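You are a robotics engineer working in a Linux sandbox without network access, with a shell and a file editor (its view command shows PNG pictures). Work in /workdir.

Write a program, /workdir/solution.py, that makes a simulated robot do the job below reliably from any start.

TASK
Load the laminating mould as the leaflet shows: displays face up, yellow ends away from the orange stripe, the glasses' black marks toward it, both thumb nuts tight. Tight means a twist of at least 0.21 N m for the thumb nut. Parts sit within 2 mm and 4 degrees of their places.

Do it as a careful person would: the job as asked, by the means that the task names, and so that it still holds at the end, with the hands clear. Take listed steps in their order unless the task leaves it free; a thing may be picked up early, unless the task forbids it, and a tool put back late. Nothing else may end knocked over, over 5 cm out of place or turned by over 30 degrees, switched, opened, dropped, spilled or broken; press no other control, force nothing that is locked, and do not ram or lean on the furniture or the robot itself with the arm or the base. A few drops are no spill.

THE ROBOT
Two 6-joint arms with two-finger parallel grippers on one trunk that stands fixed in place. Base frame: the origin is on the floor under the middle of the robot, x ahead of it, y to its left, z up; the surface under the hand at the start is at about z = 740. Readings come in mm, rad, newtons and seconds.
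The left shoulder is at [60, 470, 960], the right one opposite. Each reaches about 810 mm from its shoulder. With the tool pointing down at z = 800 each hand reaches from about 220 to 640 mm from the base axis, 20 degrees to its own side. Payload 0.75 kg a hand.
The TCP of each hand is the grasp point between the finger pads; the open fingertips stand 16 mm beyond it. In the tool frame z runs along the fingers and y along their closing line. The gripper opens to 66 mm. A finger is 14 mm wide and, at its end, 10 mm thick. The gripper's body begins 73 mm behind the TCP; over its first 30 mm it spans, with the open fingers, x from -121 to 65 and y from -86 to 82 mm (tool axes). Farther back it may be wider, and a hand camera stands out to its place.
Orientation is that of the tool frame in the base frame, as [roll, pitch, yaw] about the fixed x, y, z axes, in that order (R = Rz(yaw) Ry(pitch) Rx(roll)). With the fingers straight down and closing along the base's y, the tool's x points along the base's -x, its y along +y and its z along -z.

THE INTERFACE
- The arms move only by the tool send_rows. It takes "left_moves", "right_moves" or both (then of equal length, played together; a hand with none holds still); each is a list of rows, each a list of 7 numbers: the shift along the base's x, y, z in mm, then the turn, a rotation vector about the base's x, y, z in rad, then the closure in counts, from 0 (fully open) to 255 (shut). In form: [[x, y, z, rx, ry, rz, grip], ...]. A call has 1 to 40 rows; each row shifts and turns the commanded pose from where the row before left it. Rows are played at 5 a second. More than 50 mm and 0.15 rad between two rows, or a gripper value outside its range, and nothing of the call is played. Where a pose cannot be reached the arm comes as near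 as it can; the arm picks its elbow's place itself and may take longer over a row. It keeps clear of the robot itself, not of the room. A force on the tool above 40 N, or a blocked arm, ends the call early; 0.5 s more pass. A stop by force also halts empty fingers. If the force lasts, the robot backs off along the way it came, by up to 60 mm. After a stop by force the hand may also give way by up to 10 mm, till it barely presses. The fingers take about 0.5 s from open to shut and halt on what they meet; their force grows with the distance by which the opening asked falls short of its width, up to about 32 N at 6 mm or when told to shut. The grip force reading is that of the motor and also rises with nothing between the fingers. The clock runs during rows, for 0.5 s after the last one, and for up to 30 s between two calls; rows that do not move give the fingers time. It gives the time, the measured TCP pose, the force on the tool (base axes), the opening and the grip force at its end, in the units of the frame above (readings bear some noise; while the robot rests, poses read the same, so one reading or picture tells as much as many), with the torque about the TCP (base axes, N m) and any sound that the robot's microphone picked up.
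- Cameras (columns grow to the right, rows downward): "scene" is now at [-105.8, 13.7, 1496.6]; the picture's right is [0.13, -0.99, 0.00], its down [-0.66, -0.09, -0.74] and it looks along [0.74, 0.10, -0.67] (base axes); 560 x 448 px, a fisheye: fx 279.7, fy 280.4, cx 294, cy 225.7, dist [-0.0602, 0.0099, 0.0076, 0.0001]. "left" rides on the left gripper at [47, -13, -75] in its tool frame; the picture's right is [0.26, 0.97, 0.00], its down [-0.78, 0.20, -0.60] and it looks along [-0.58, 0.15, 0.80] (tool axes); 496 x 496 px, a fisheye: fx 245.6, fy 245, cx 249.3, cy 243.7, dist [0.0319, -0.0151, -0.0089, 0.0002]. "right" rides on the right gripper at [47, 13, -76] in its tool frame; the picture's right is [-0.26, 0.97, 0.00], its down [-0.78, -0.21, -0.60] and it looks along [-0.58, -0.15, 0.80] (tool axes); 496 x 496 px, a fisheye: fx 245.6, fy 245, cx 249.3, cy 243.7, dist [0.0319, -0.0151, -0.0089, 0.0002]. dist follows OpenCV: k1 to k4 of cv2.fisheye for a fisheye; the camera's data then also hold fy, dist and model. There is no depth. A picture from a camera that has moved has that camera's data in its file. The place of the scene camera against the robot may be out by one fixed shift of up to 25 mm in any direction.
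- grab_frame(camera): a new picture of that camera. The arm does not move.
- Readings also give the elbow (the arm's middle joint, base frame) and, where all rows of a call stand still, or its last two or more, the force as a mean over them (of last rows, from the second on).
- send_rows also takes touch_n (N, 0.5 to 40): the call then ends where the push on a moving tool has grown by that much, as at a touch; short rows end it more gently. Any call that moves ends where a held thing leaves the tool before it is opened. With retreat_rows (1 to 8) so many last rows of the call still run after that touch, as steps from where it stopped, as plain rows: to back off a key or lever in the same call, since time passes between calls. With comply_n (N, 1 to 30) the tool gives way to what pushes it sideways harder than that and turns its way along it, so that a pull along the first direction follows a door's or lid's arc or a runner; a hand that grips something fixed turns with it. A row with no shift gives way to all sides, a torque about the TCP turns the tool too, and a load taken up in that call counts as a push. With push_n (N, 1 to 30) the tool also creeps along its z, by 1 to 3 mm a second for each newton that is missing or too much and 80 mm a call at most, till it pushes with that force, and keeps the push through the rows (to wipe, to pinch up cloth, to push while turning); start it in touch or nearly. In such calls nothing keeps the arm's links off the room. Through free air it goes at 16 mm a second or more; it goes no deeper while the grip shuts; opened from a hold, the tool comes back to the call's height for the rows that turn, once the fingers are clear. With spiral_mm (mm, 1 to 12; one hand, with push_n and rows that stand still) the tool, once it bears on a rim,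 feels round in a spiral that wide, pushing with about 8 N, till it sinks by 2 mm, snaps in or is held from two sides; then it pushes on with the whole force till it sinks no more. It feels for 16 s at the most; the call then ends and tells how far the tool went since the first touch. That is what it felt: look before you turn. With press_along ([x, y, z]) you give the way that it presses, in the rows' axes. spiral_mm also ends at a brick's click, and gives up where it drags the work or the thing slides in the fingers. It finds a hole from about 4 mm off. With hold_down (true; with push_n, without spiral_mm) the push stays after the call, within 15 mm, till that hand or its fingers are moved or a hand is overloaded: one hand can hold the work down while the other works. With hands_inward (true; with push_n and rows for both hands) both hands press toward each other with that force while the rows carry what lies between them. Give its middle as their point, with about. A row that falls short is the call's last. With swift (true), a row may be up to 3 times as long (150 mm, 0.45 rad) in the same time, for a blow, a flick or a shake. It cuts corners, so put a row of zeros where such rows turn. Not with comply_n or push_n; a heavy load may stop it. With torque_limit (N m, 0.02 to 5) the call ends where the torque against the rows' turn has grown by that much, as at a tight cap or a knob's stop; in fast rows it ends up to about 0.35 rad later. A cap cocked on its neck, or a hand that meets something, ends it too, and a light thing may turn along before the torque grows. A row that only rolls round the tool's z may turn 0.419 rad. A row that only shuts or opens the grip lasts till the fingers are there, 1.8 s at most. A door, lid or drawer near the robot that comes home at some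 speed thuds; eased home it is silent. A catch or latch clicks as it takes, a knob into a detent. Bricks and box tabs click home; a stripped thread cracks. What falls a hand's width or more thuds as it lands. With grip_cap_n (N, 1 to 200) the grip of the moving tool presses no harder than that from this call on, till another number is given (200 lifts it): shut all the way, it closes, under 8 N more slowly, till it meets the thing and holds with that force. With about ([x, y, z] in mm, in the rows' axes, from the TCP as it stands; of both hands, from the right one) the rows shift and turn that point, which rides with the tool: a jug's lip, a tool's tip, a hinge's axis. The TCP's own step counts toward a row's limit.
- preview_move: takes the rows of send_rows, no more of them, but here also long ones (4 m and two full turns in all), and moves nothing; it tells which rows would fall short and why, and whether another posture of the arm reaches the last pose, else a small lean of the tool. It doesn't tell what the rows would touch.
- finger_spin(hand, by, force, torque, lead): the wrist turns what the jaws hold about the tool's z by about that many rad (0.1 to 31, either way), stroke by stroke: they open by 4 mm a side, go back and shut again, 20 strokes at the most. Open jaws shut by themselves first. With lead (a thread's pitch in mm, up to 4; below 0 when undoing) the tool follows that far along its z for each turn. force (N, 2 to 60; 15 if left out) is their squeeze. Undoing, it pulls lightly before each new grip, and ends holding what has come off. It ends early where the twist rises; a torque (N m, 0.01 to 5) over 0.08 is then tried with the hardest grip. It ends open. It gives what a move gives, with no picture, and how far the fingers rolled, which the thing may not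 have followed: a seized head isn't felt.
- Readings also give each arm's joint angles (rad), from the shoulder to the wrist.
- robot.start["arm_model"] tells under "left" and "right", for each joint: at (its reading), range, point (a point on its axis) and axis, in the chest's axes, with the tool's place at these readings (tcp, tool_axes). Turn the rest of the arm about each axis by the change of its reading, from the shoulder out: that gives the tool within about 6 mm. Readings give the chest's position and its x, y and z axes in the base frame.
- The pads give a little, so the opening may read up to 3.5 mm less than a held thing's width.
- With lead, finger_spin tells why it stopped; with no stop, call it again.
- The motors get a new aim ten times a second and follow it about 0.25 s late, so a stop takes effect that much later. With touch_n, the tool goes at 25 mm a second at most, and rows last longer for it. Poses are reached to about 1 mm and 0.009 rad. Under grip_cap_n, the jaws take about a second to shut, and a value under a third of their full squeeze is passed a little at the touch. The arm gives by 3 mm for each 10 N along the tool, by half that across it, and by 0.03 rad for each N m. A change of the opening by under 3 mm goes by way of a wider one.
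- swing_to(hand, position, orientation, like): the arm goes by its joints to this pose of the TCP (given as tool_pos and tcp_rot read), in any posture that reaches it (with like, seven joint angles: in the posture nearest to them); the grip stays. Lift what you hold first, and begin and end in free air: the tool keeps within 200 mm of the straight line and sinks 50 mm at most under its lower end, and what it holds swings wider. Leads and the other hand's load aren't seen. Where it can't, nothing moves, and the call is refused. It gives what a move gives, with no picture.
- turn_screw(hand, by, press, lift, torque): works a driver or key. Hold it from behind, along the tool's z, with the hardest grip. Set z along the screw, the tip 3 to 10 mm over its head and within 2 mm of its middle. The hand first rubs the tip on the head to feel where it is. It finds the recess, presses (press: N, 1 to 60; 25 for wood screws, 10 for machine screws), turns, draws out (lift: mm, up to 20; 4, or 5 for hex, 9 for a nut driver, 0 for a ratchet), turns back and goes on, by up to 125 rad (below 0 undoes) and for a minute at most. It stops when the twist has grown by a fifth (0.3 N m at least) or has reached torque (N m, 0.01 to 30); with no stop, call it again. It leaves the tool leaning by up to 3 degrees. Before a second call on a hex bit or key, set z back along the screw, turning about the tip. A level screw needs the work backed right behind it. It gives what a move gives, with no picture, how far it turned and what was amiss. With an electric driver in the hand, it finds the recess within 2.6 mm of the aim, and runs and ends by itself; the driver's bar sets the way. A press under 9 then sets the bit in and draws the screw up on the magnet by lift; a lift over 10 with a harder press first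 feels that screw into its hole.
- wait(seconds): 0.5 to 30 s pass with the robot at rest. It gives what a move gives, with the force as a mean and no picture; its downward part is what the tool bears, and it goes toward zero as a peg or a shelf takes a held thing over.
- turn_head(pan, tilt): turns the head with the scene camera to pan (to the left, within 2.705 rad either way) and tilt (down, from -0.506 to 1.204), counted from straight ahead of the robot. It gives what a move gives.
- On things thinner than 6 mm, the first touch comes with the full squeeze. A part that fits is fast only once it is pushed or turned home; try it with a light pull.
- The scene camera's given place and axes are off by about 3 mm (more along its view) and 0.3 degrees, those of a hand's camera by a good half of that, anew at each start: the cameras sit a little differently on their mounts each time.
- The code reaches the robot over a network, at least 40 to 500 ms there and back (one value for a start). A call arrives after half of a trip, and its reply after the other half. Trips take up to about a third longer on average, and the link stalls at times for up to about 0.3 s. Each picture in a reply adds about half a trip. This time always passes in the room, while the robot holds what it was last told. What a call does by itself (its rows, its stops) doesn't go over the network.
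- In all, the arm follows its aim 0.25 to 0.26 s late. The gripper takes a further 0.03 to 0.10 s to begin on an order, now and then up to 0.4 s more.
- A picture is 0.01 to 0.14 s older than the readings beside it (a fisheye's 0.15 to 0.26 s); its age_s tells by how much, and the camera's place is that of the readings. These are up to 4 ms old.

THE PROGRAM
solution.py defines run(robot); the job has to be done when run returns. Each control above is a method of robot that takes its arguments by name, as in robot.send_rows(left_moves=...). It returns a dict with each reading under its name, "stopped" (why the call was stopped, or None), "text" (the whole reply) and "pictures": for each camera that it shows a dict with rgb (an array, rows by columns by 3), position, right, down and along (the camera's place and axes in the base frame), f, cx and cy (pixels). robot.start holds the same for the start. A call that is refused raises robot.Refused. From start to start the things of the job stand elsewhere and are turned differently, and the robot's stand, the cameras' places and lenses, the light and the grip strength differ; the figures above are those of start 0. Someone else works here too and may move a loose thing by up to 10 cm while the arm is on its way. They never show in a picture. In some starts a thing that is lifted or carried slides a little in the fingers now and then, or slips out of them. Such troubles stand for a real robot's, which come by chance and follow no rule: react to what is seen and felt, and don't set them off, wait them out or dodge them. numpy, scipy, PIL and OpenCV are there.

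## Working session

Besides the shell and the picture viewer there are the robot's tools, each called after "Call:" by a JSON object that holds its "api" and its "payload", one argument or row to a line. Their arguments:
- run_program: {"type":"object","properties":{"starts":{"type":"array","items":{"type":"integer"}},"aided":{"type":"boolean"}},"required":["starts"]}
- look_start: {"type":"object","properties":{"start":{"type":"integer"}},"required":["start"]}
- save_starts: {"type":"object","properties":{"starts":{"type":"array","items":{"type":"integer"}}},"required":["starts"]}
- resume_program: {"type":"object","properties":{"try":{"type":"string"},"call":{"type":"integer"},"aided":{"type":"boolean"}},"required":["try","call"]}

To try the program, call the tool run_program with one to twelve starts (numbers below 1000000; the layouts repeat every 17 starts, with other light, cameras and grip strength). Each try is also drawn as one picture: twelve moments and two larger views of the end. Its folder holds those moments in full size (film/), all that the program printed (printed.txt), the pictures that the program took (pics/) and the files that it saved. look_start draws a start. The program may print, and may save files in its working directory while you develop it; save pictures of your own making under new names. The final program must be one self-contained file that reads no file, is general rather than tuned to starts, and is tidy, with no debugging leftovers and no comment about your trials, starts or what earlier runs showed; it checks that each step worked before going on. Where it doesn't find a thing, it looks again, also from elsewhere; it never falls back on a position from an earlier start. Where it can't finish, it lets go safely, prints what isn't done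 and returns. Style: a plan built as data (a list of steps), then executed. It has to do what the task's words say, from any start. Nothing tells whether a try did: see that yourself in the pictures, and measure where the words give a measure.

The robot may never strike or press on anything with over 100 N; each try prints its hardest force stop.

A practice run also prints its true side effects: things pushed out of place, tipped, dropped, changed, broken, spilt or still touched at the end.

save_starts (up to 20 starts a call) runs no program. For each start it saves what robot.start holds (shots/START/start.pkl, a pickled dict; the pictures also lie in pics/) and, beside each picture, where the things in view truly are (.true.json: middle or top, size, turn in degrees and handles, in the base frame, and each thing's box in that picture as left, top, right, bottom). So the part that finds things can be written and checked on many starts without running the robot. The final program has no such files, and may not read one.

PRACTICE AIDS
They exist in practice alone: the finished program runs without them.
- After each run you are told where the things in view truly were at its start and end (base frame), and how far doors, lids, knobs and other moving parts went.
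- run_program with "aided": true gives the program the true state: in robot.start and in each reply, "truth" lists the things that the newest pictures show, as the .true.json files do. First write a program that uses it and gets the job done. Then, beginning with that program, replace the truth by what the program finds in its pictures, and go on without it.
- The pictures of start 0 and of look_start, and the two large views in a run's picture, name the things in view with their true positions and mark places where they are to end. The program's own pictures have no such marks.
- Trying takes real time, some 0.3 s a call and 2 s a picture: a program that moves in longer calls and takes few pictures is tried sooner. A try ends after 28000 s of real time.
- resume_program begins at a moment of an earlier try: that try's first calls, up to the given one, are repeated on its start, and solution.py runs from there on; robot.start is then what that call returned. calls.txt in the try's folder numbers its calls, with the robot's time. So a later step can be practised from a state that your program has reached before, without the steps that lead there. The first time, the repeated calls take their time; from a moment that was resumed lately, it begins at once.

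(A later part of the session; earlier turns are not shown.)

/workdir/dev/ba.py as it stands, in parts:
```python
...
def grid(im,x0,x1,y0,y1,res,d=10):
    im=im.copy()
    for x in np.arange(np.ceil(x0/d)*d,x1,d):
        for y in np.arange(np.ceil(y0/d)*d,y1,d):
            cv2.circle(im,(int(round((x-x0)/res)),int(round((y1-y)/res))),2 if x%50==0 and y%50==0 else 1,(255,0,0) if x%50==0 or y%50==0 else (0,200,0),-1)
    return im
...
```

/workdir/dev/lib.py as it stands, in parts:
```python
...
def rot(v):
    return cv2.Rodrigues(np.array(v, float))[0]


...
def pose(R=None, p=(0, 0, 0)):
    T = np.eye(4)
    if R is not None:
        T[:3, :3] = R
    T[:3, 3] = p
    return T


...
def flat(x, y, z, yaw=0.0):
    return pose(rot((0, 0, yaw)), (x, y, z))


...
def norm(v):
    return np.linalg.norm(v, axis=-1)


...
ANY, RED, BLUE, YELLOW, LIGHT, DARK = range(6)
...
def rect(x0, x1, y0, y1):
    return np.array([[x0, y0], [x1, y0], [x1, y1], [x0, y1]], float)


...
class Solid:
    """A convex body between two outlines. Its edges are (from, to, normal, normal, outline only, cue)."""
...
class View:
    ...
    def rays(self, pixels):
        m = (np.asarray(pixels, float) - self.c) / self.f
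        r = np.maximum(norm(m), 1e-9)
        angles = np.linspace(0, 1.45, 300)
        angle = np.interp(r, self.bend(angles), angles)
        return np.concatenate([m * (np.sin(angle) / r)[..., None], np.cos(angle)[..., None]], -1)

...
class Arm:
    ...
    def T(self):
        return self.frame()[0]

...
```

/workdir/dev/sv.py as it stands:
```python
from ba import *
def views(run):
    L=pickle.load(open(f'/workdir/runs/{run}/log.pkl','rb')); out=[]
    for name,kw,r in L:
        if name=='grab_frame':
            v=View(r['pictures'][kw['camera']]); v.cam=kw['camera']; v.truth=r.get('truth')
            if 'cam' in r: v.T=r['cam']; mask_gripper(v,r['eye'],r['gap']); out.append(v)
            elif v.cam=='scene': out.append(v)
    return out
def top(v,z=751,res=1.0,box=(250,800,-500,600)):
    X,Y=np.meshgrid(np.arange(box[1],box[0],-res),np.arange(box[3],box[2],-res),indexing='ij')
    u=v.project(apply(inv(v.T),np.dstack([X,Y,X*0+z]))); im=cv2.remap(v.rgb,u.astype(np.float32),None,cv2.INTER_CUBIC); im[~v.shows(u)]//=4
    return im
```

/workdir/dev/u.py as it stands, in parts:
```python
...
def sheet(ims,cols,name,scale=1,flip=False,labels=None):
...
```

View /workdir/pics/lay0.png

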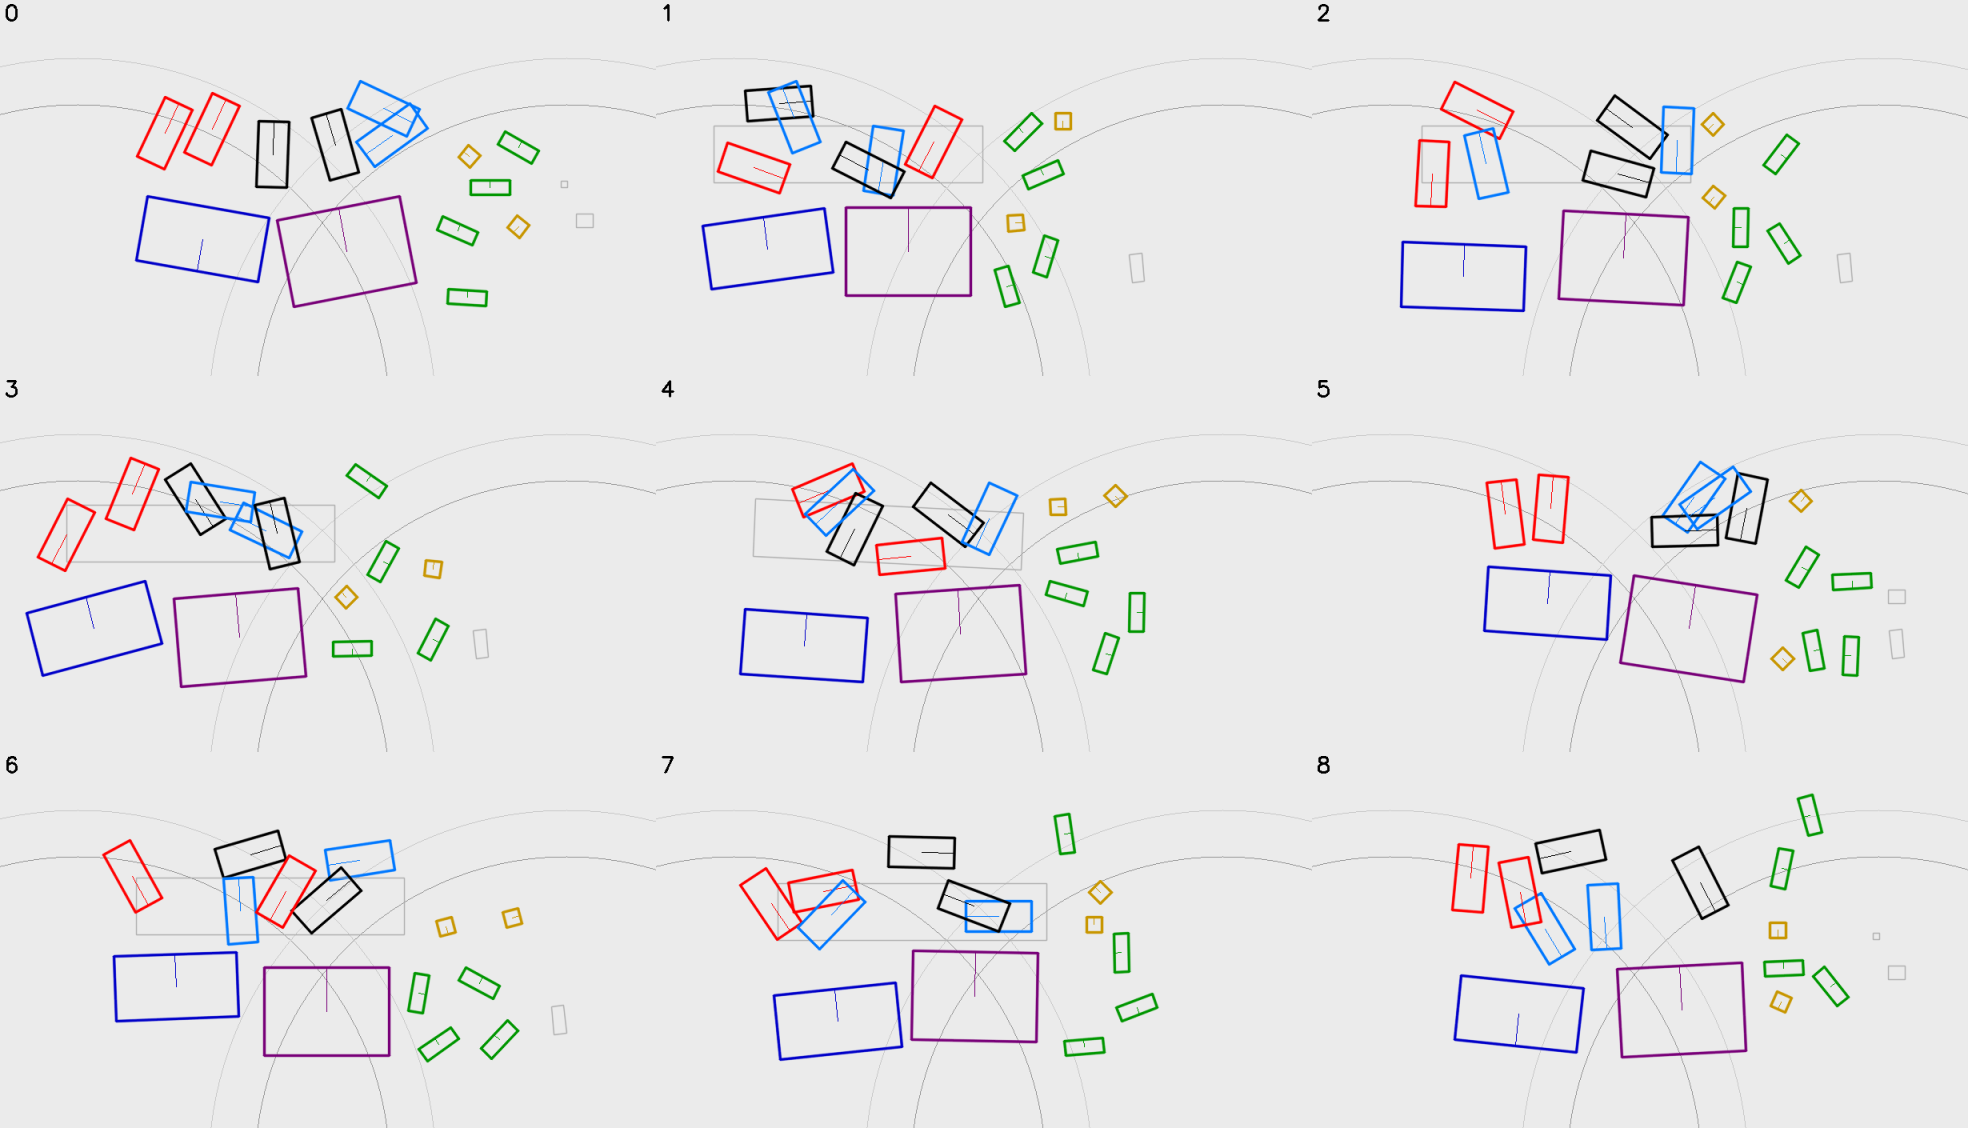

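View /workdir/pics/lay1.png

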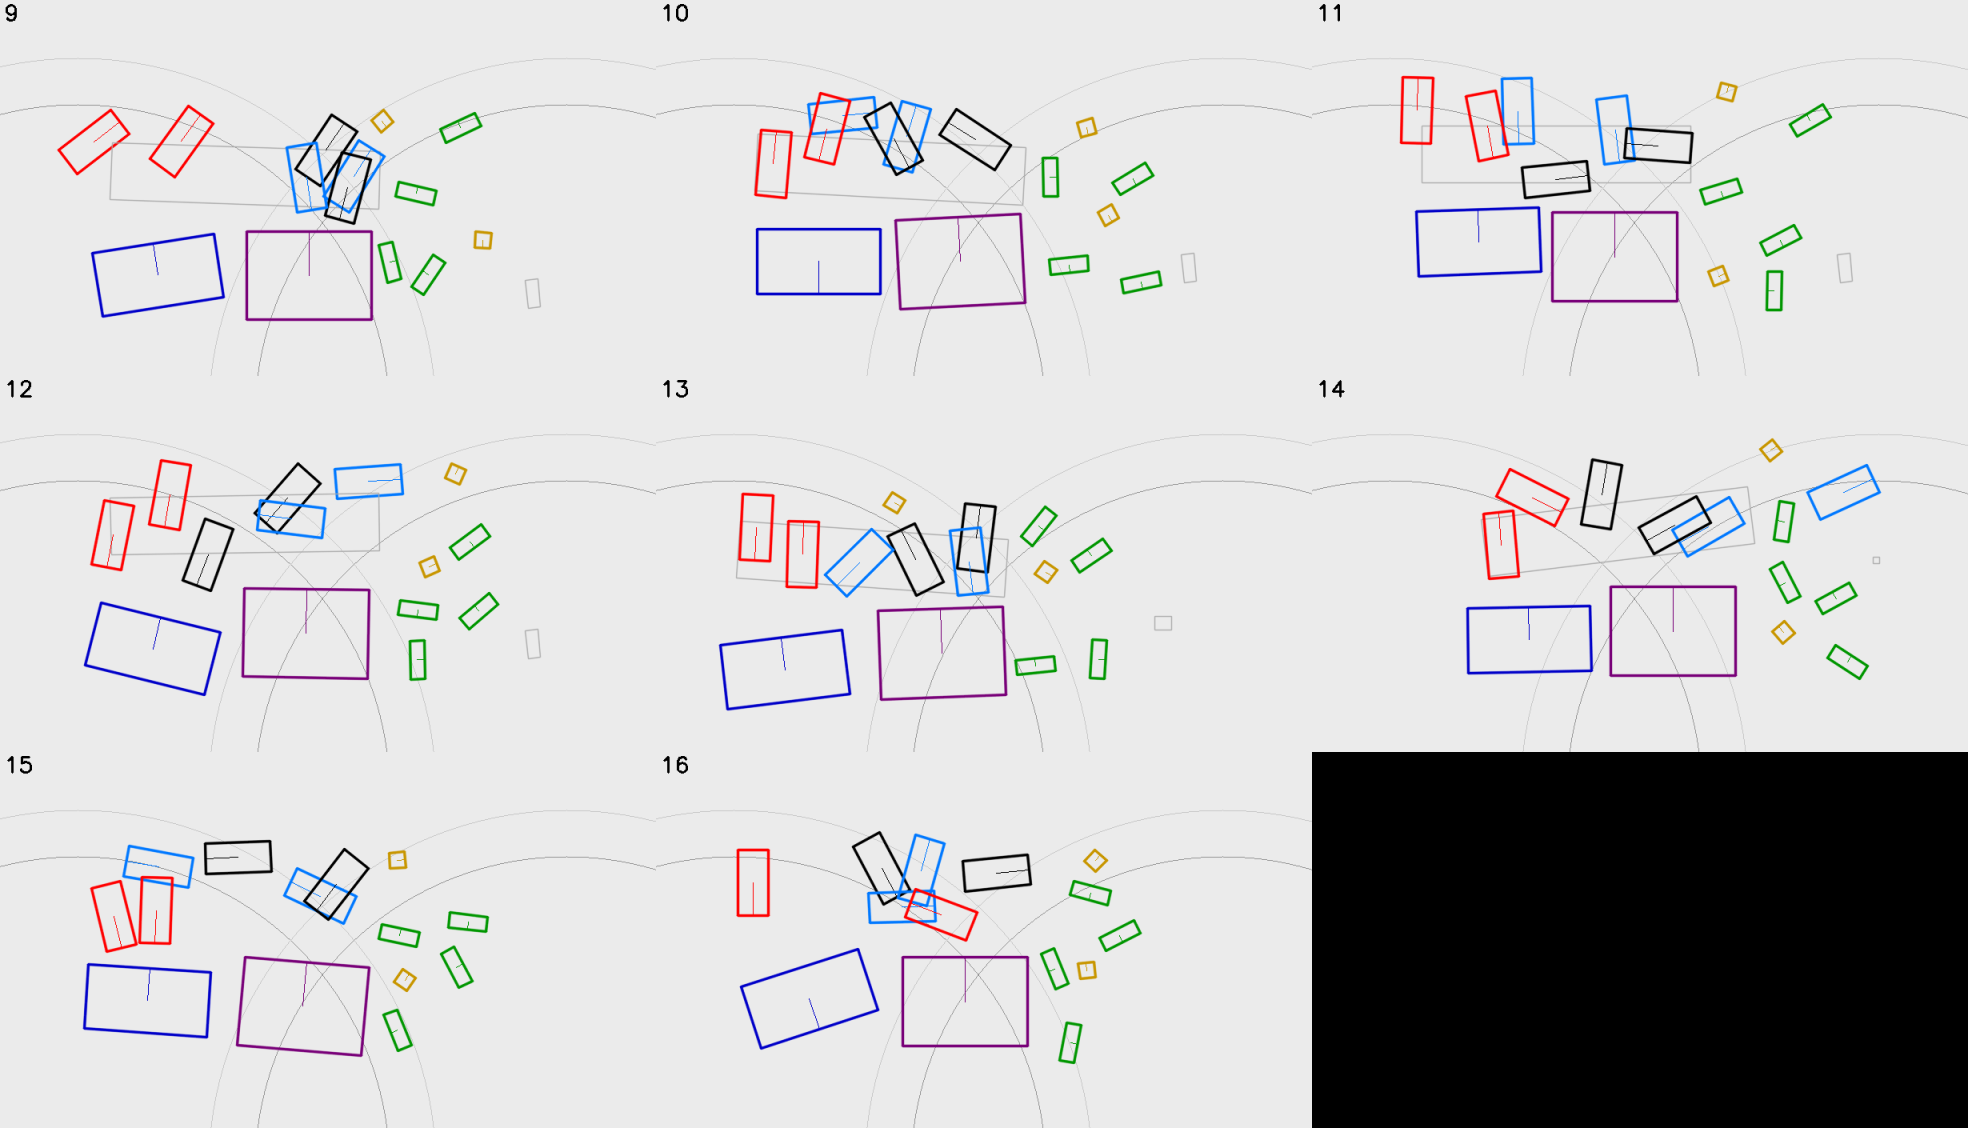

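View /workdir/start0/pics/000_scene.png

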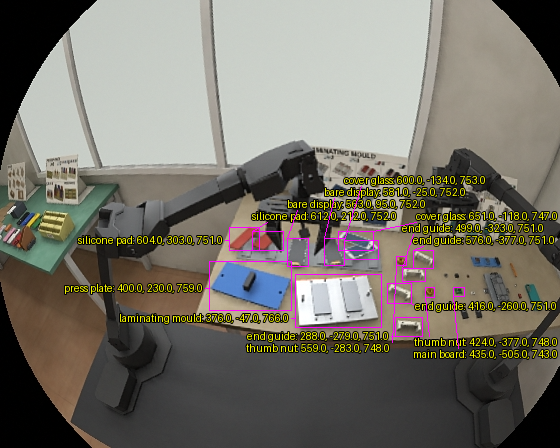

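```bash
cd /workdir/dev && cat > t13.py <<'E'
from sv import *
V=views('007_start1'); V5=views('007_start5')
ims=[cv2.resize(v[0].rgb[120:360,170:560],None,fx=2.5,fy=2.5,interpolation=cv2.INTER_CUBIC) for v in (V,V5)]
sheet(ims,2,'a')
sheet([V5[k].rgb for k in (1,2,3,9,10,11,12,13)],4,'b')
E
python t13.py
```

```text
(no output)
```

View /workdir/pics/a.png

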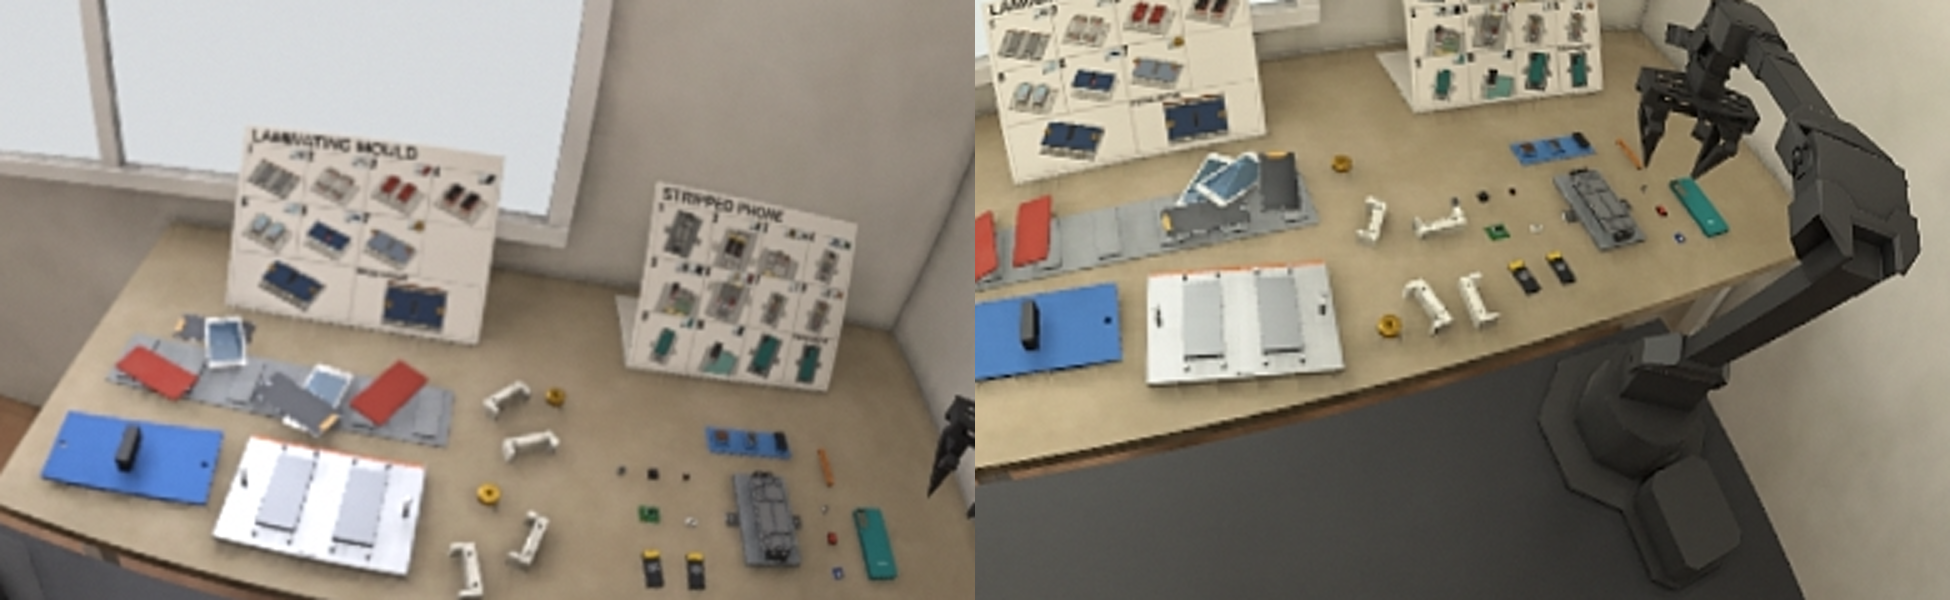

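View /workdir/pics/b.png

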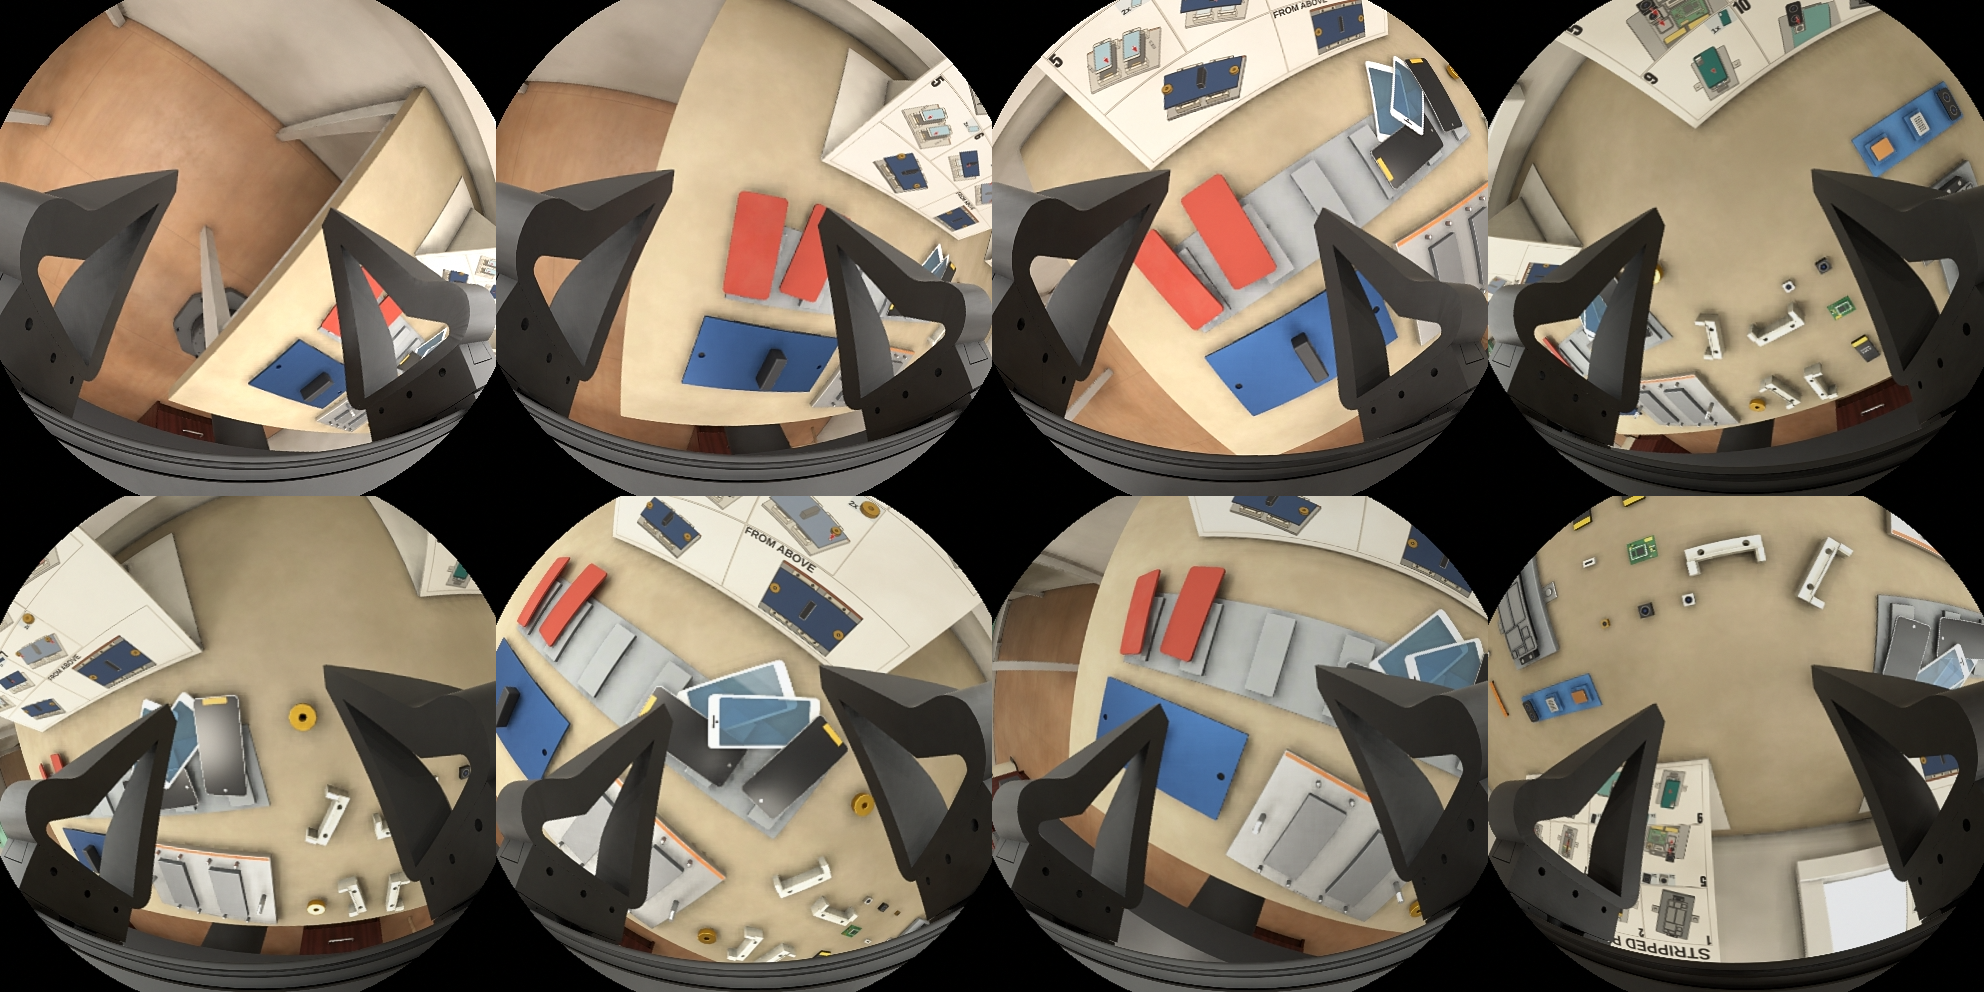

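```bash
cd /workdir/dev && cat > t14.py <<'E'
from sv import *
V=views('007_start1'); V5=views('007_start5')
def brd(p):
    # origin at middle of the foot; x along foot, y up the board, z out of its face
    return [Solid(rect(-p['W'],p['W'],0,p['L']),-3,0,edges='rim',cue=LIGHT)],[]
def Wd(x,y,yaw,lean): return flat(x,y,740,yaw-np.pi/2)@pose(rot([np.pi/2-lean,0,0]))
ims=[]
for VV in (V,V5):
    v=VV[0]
    ims.append(grid(top(v,740,1.0,(600,1000,-900,500))[:,:],0,1400,0,400,1,50))
sheet(ims,1,'a')
for v,px in ((V[0],[(226,305),(480,346),(503,157),(248,126)]),(V5[0],[(1012-975,183),(1266-975,134)])):
    u=(np.array(px)+.5)/2.5-.5+[170,120]; d=v.rays(u)@v.T[:3,:3].T; o=v.T[:3,3]
    P=o+d*((740-o[2])/d[:,2])[:,None]; print(P[:2],norm(P[0]-P[1]))
    if len(px)==4:
        for k,j in ((2,1),(3,0)):
            t=(P[j][1]-o[1])/d[k][1]; print(o+t*d[k])
E
python t14.py
```

```text
[[744.888 388.553 740.   ]
 [745.105 -44.532 740.   ]] 433.0846872170814
[1017.515  -44.532  945.275]
[ 905.886  388.553 1000.521]
[[ 759.583  208.954  740.   ]
 [ 754.586 -222.093  740.   ]] 431.07657863394934
```

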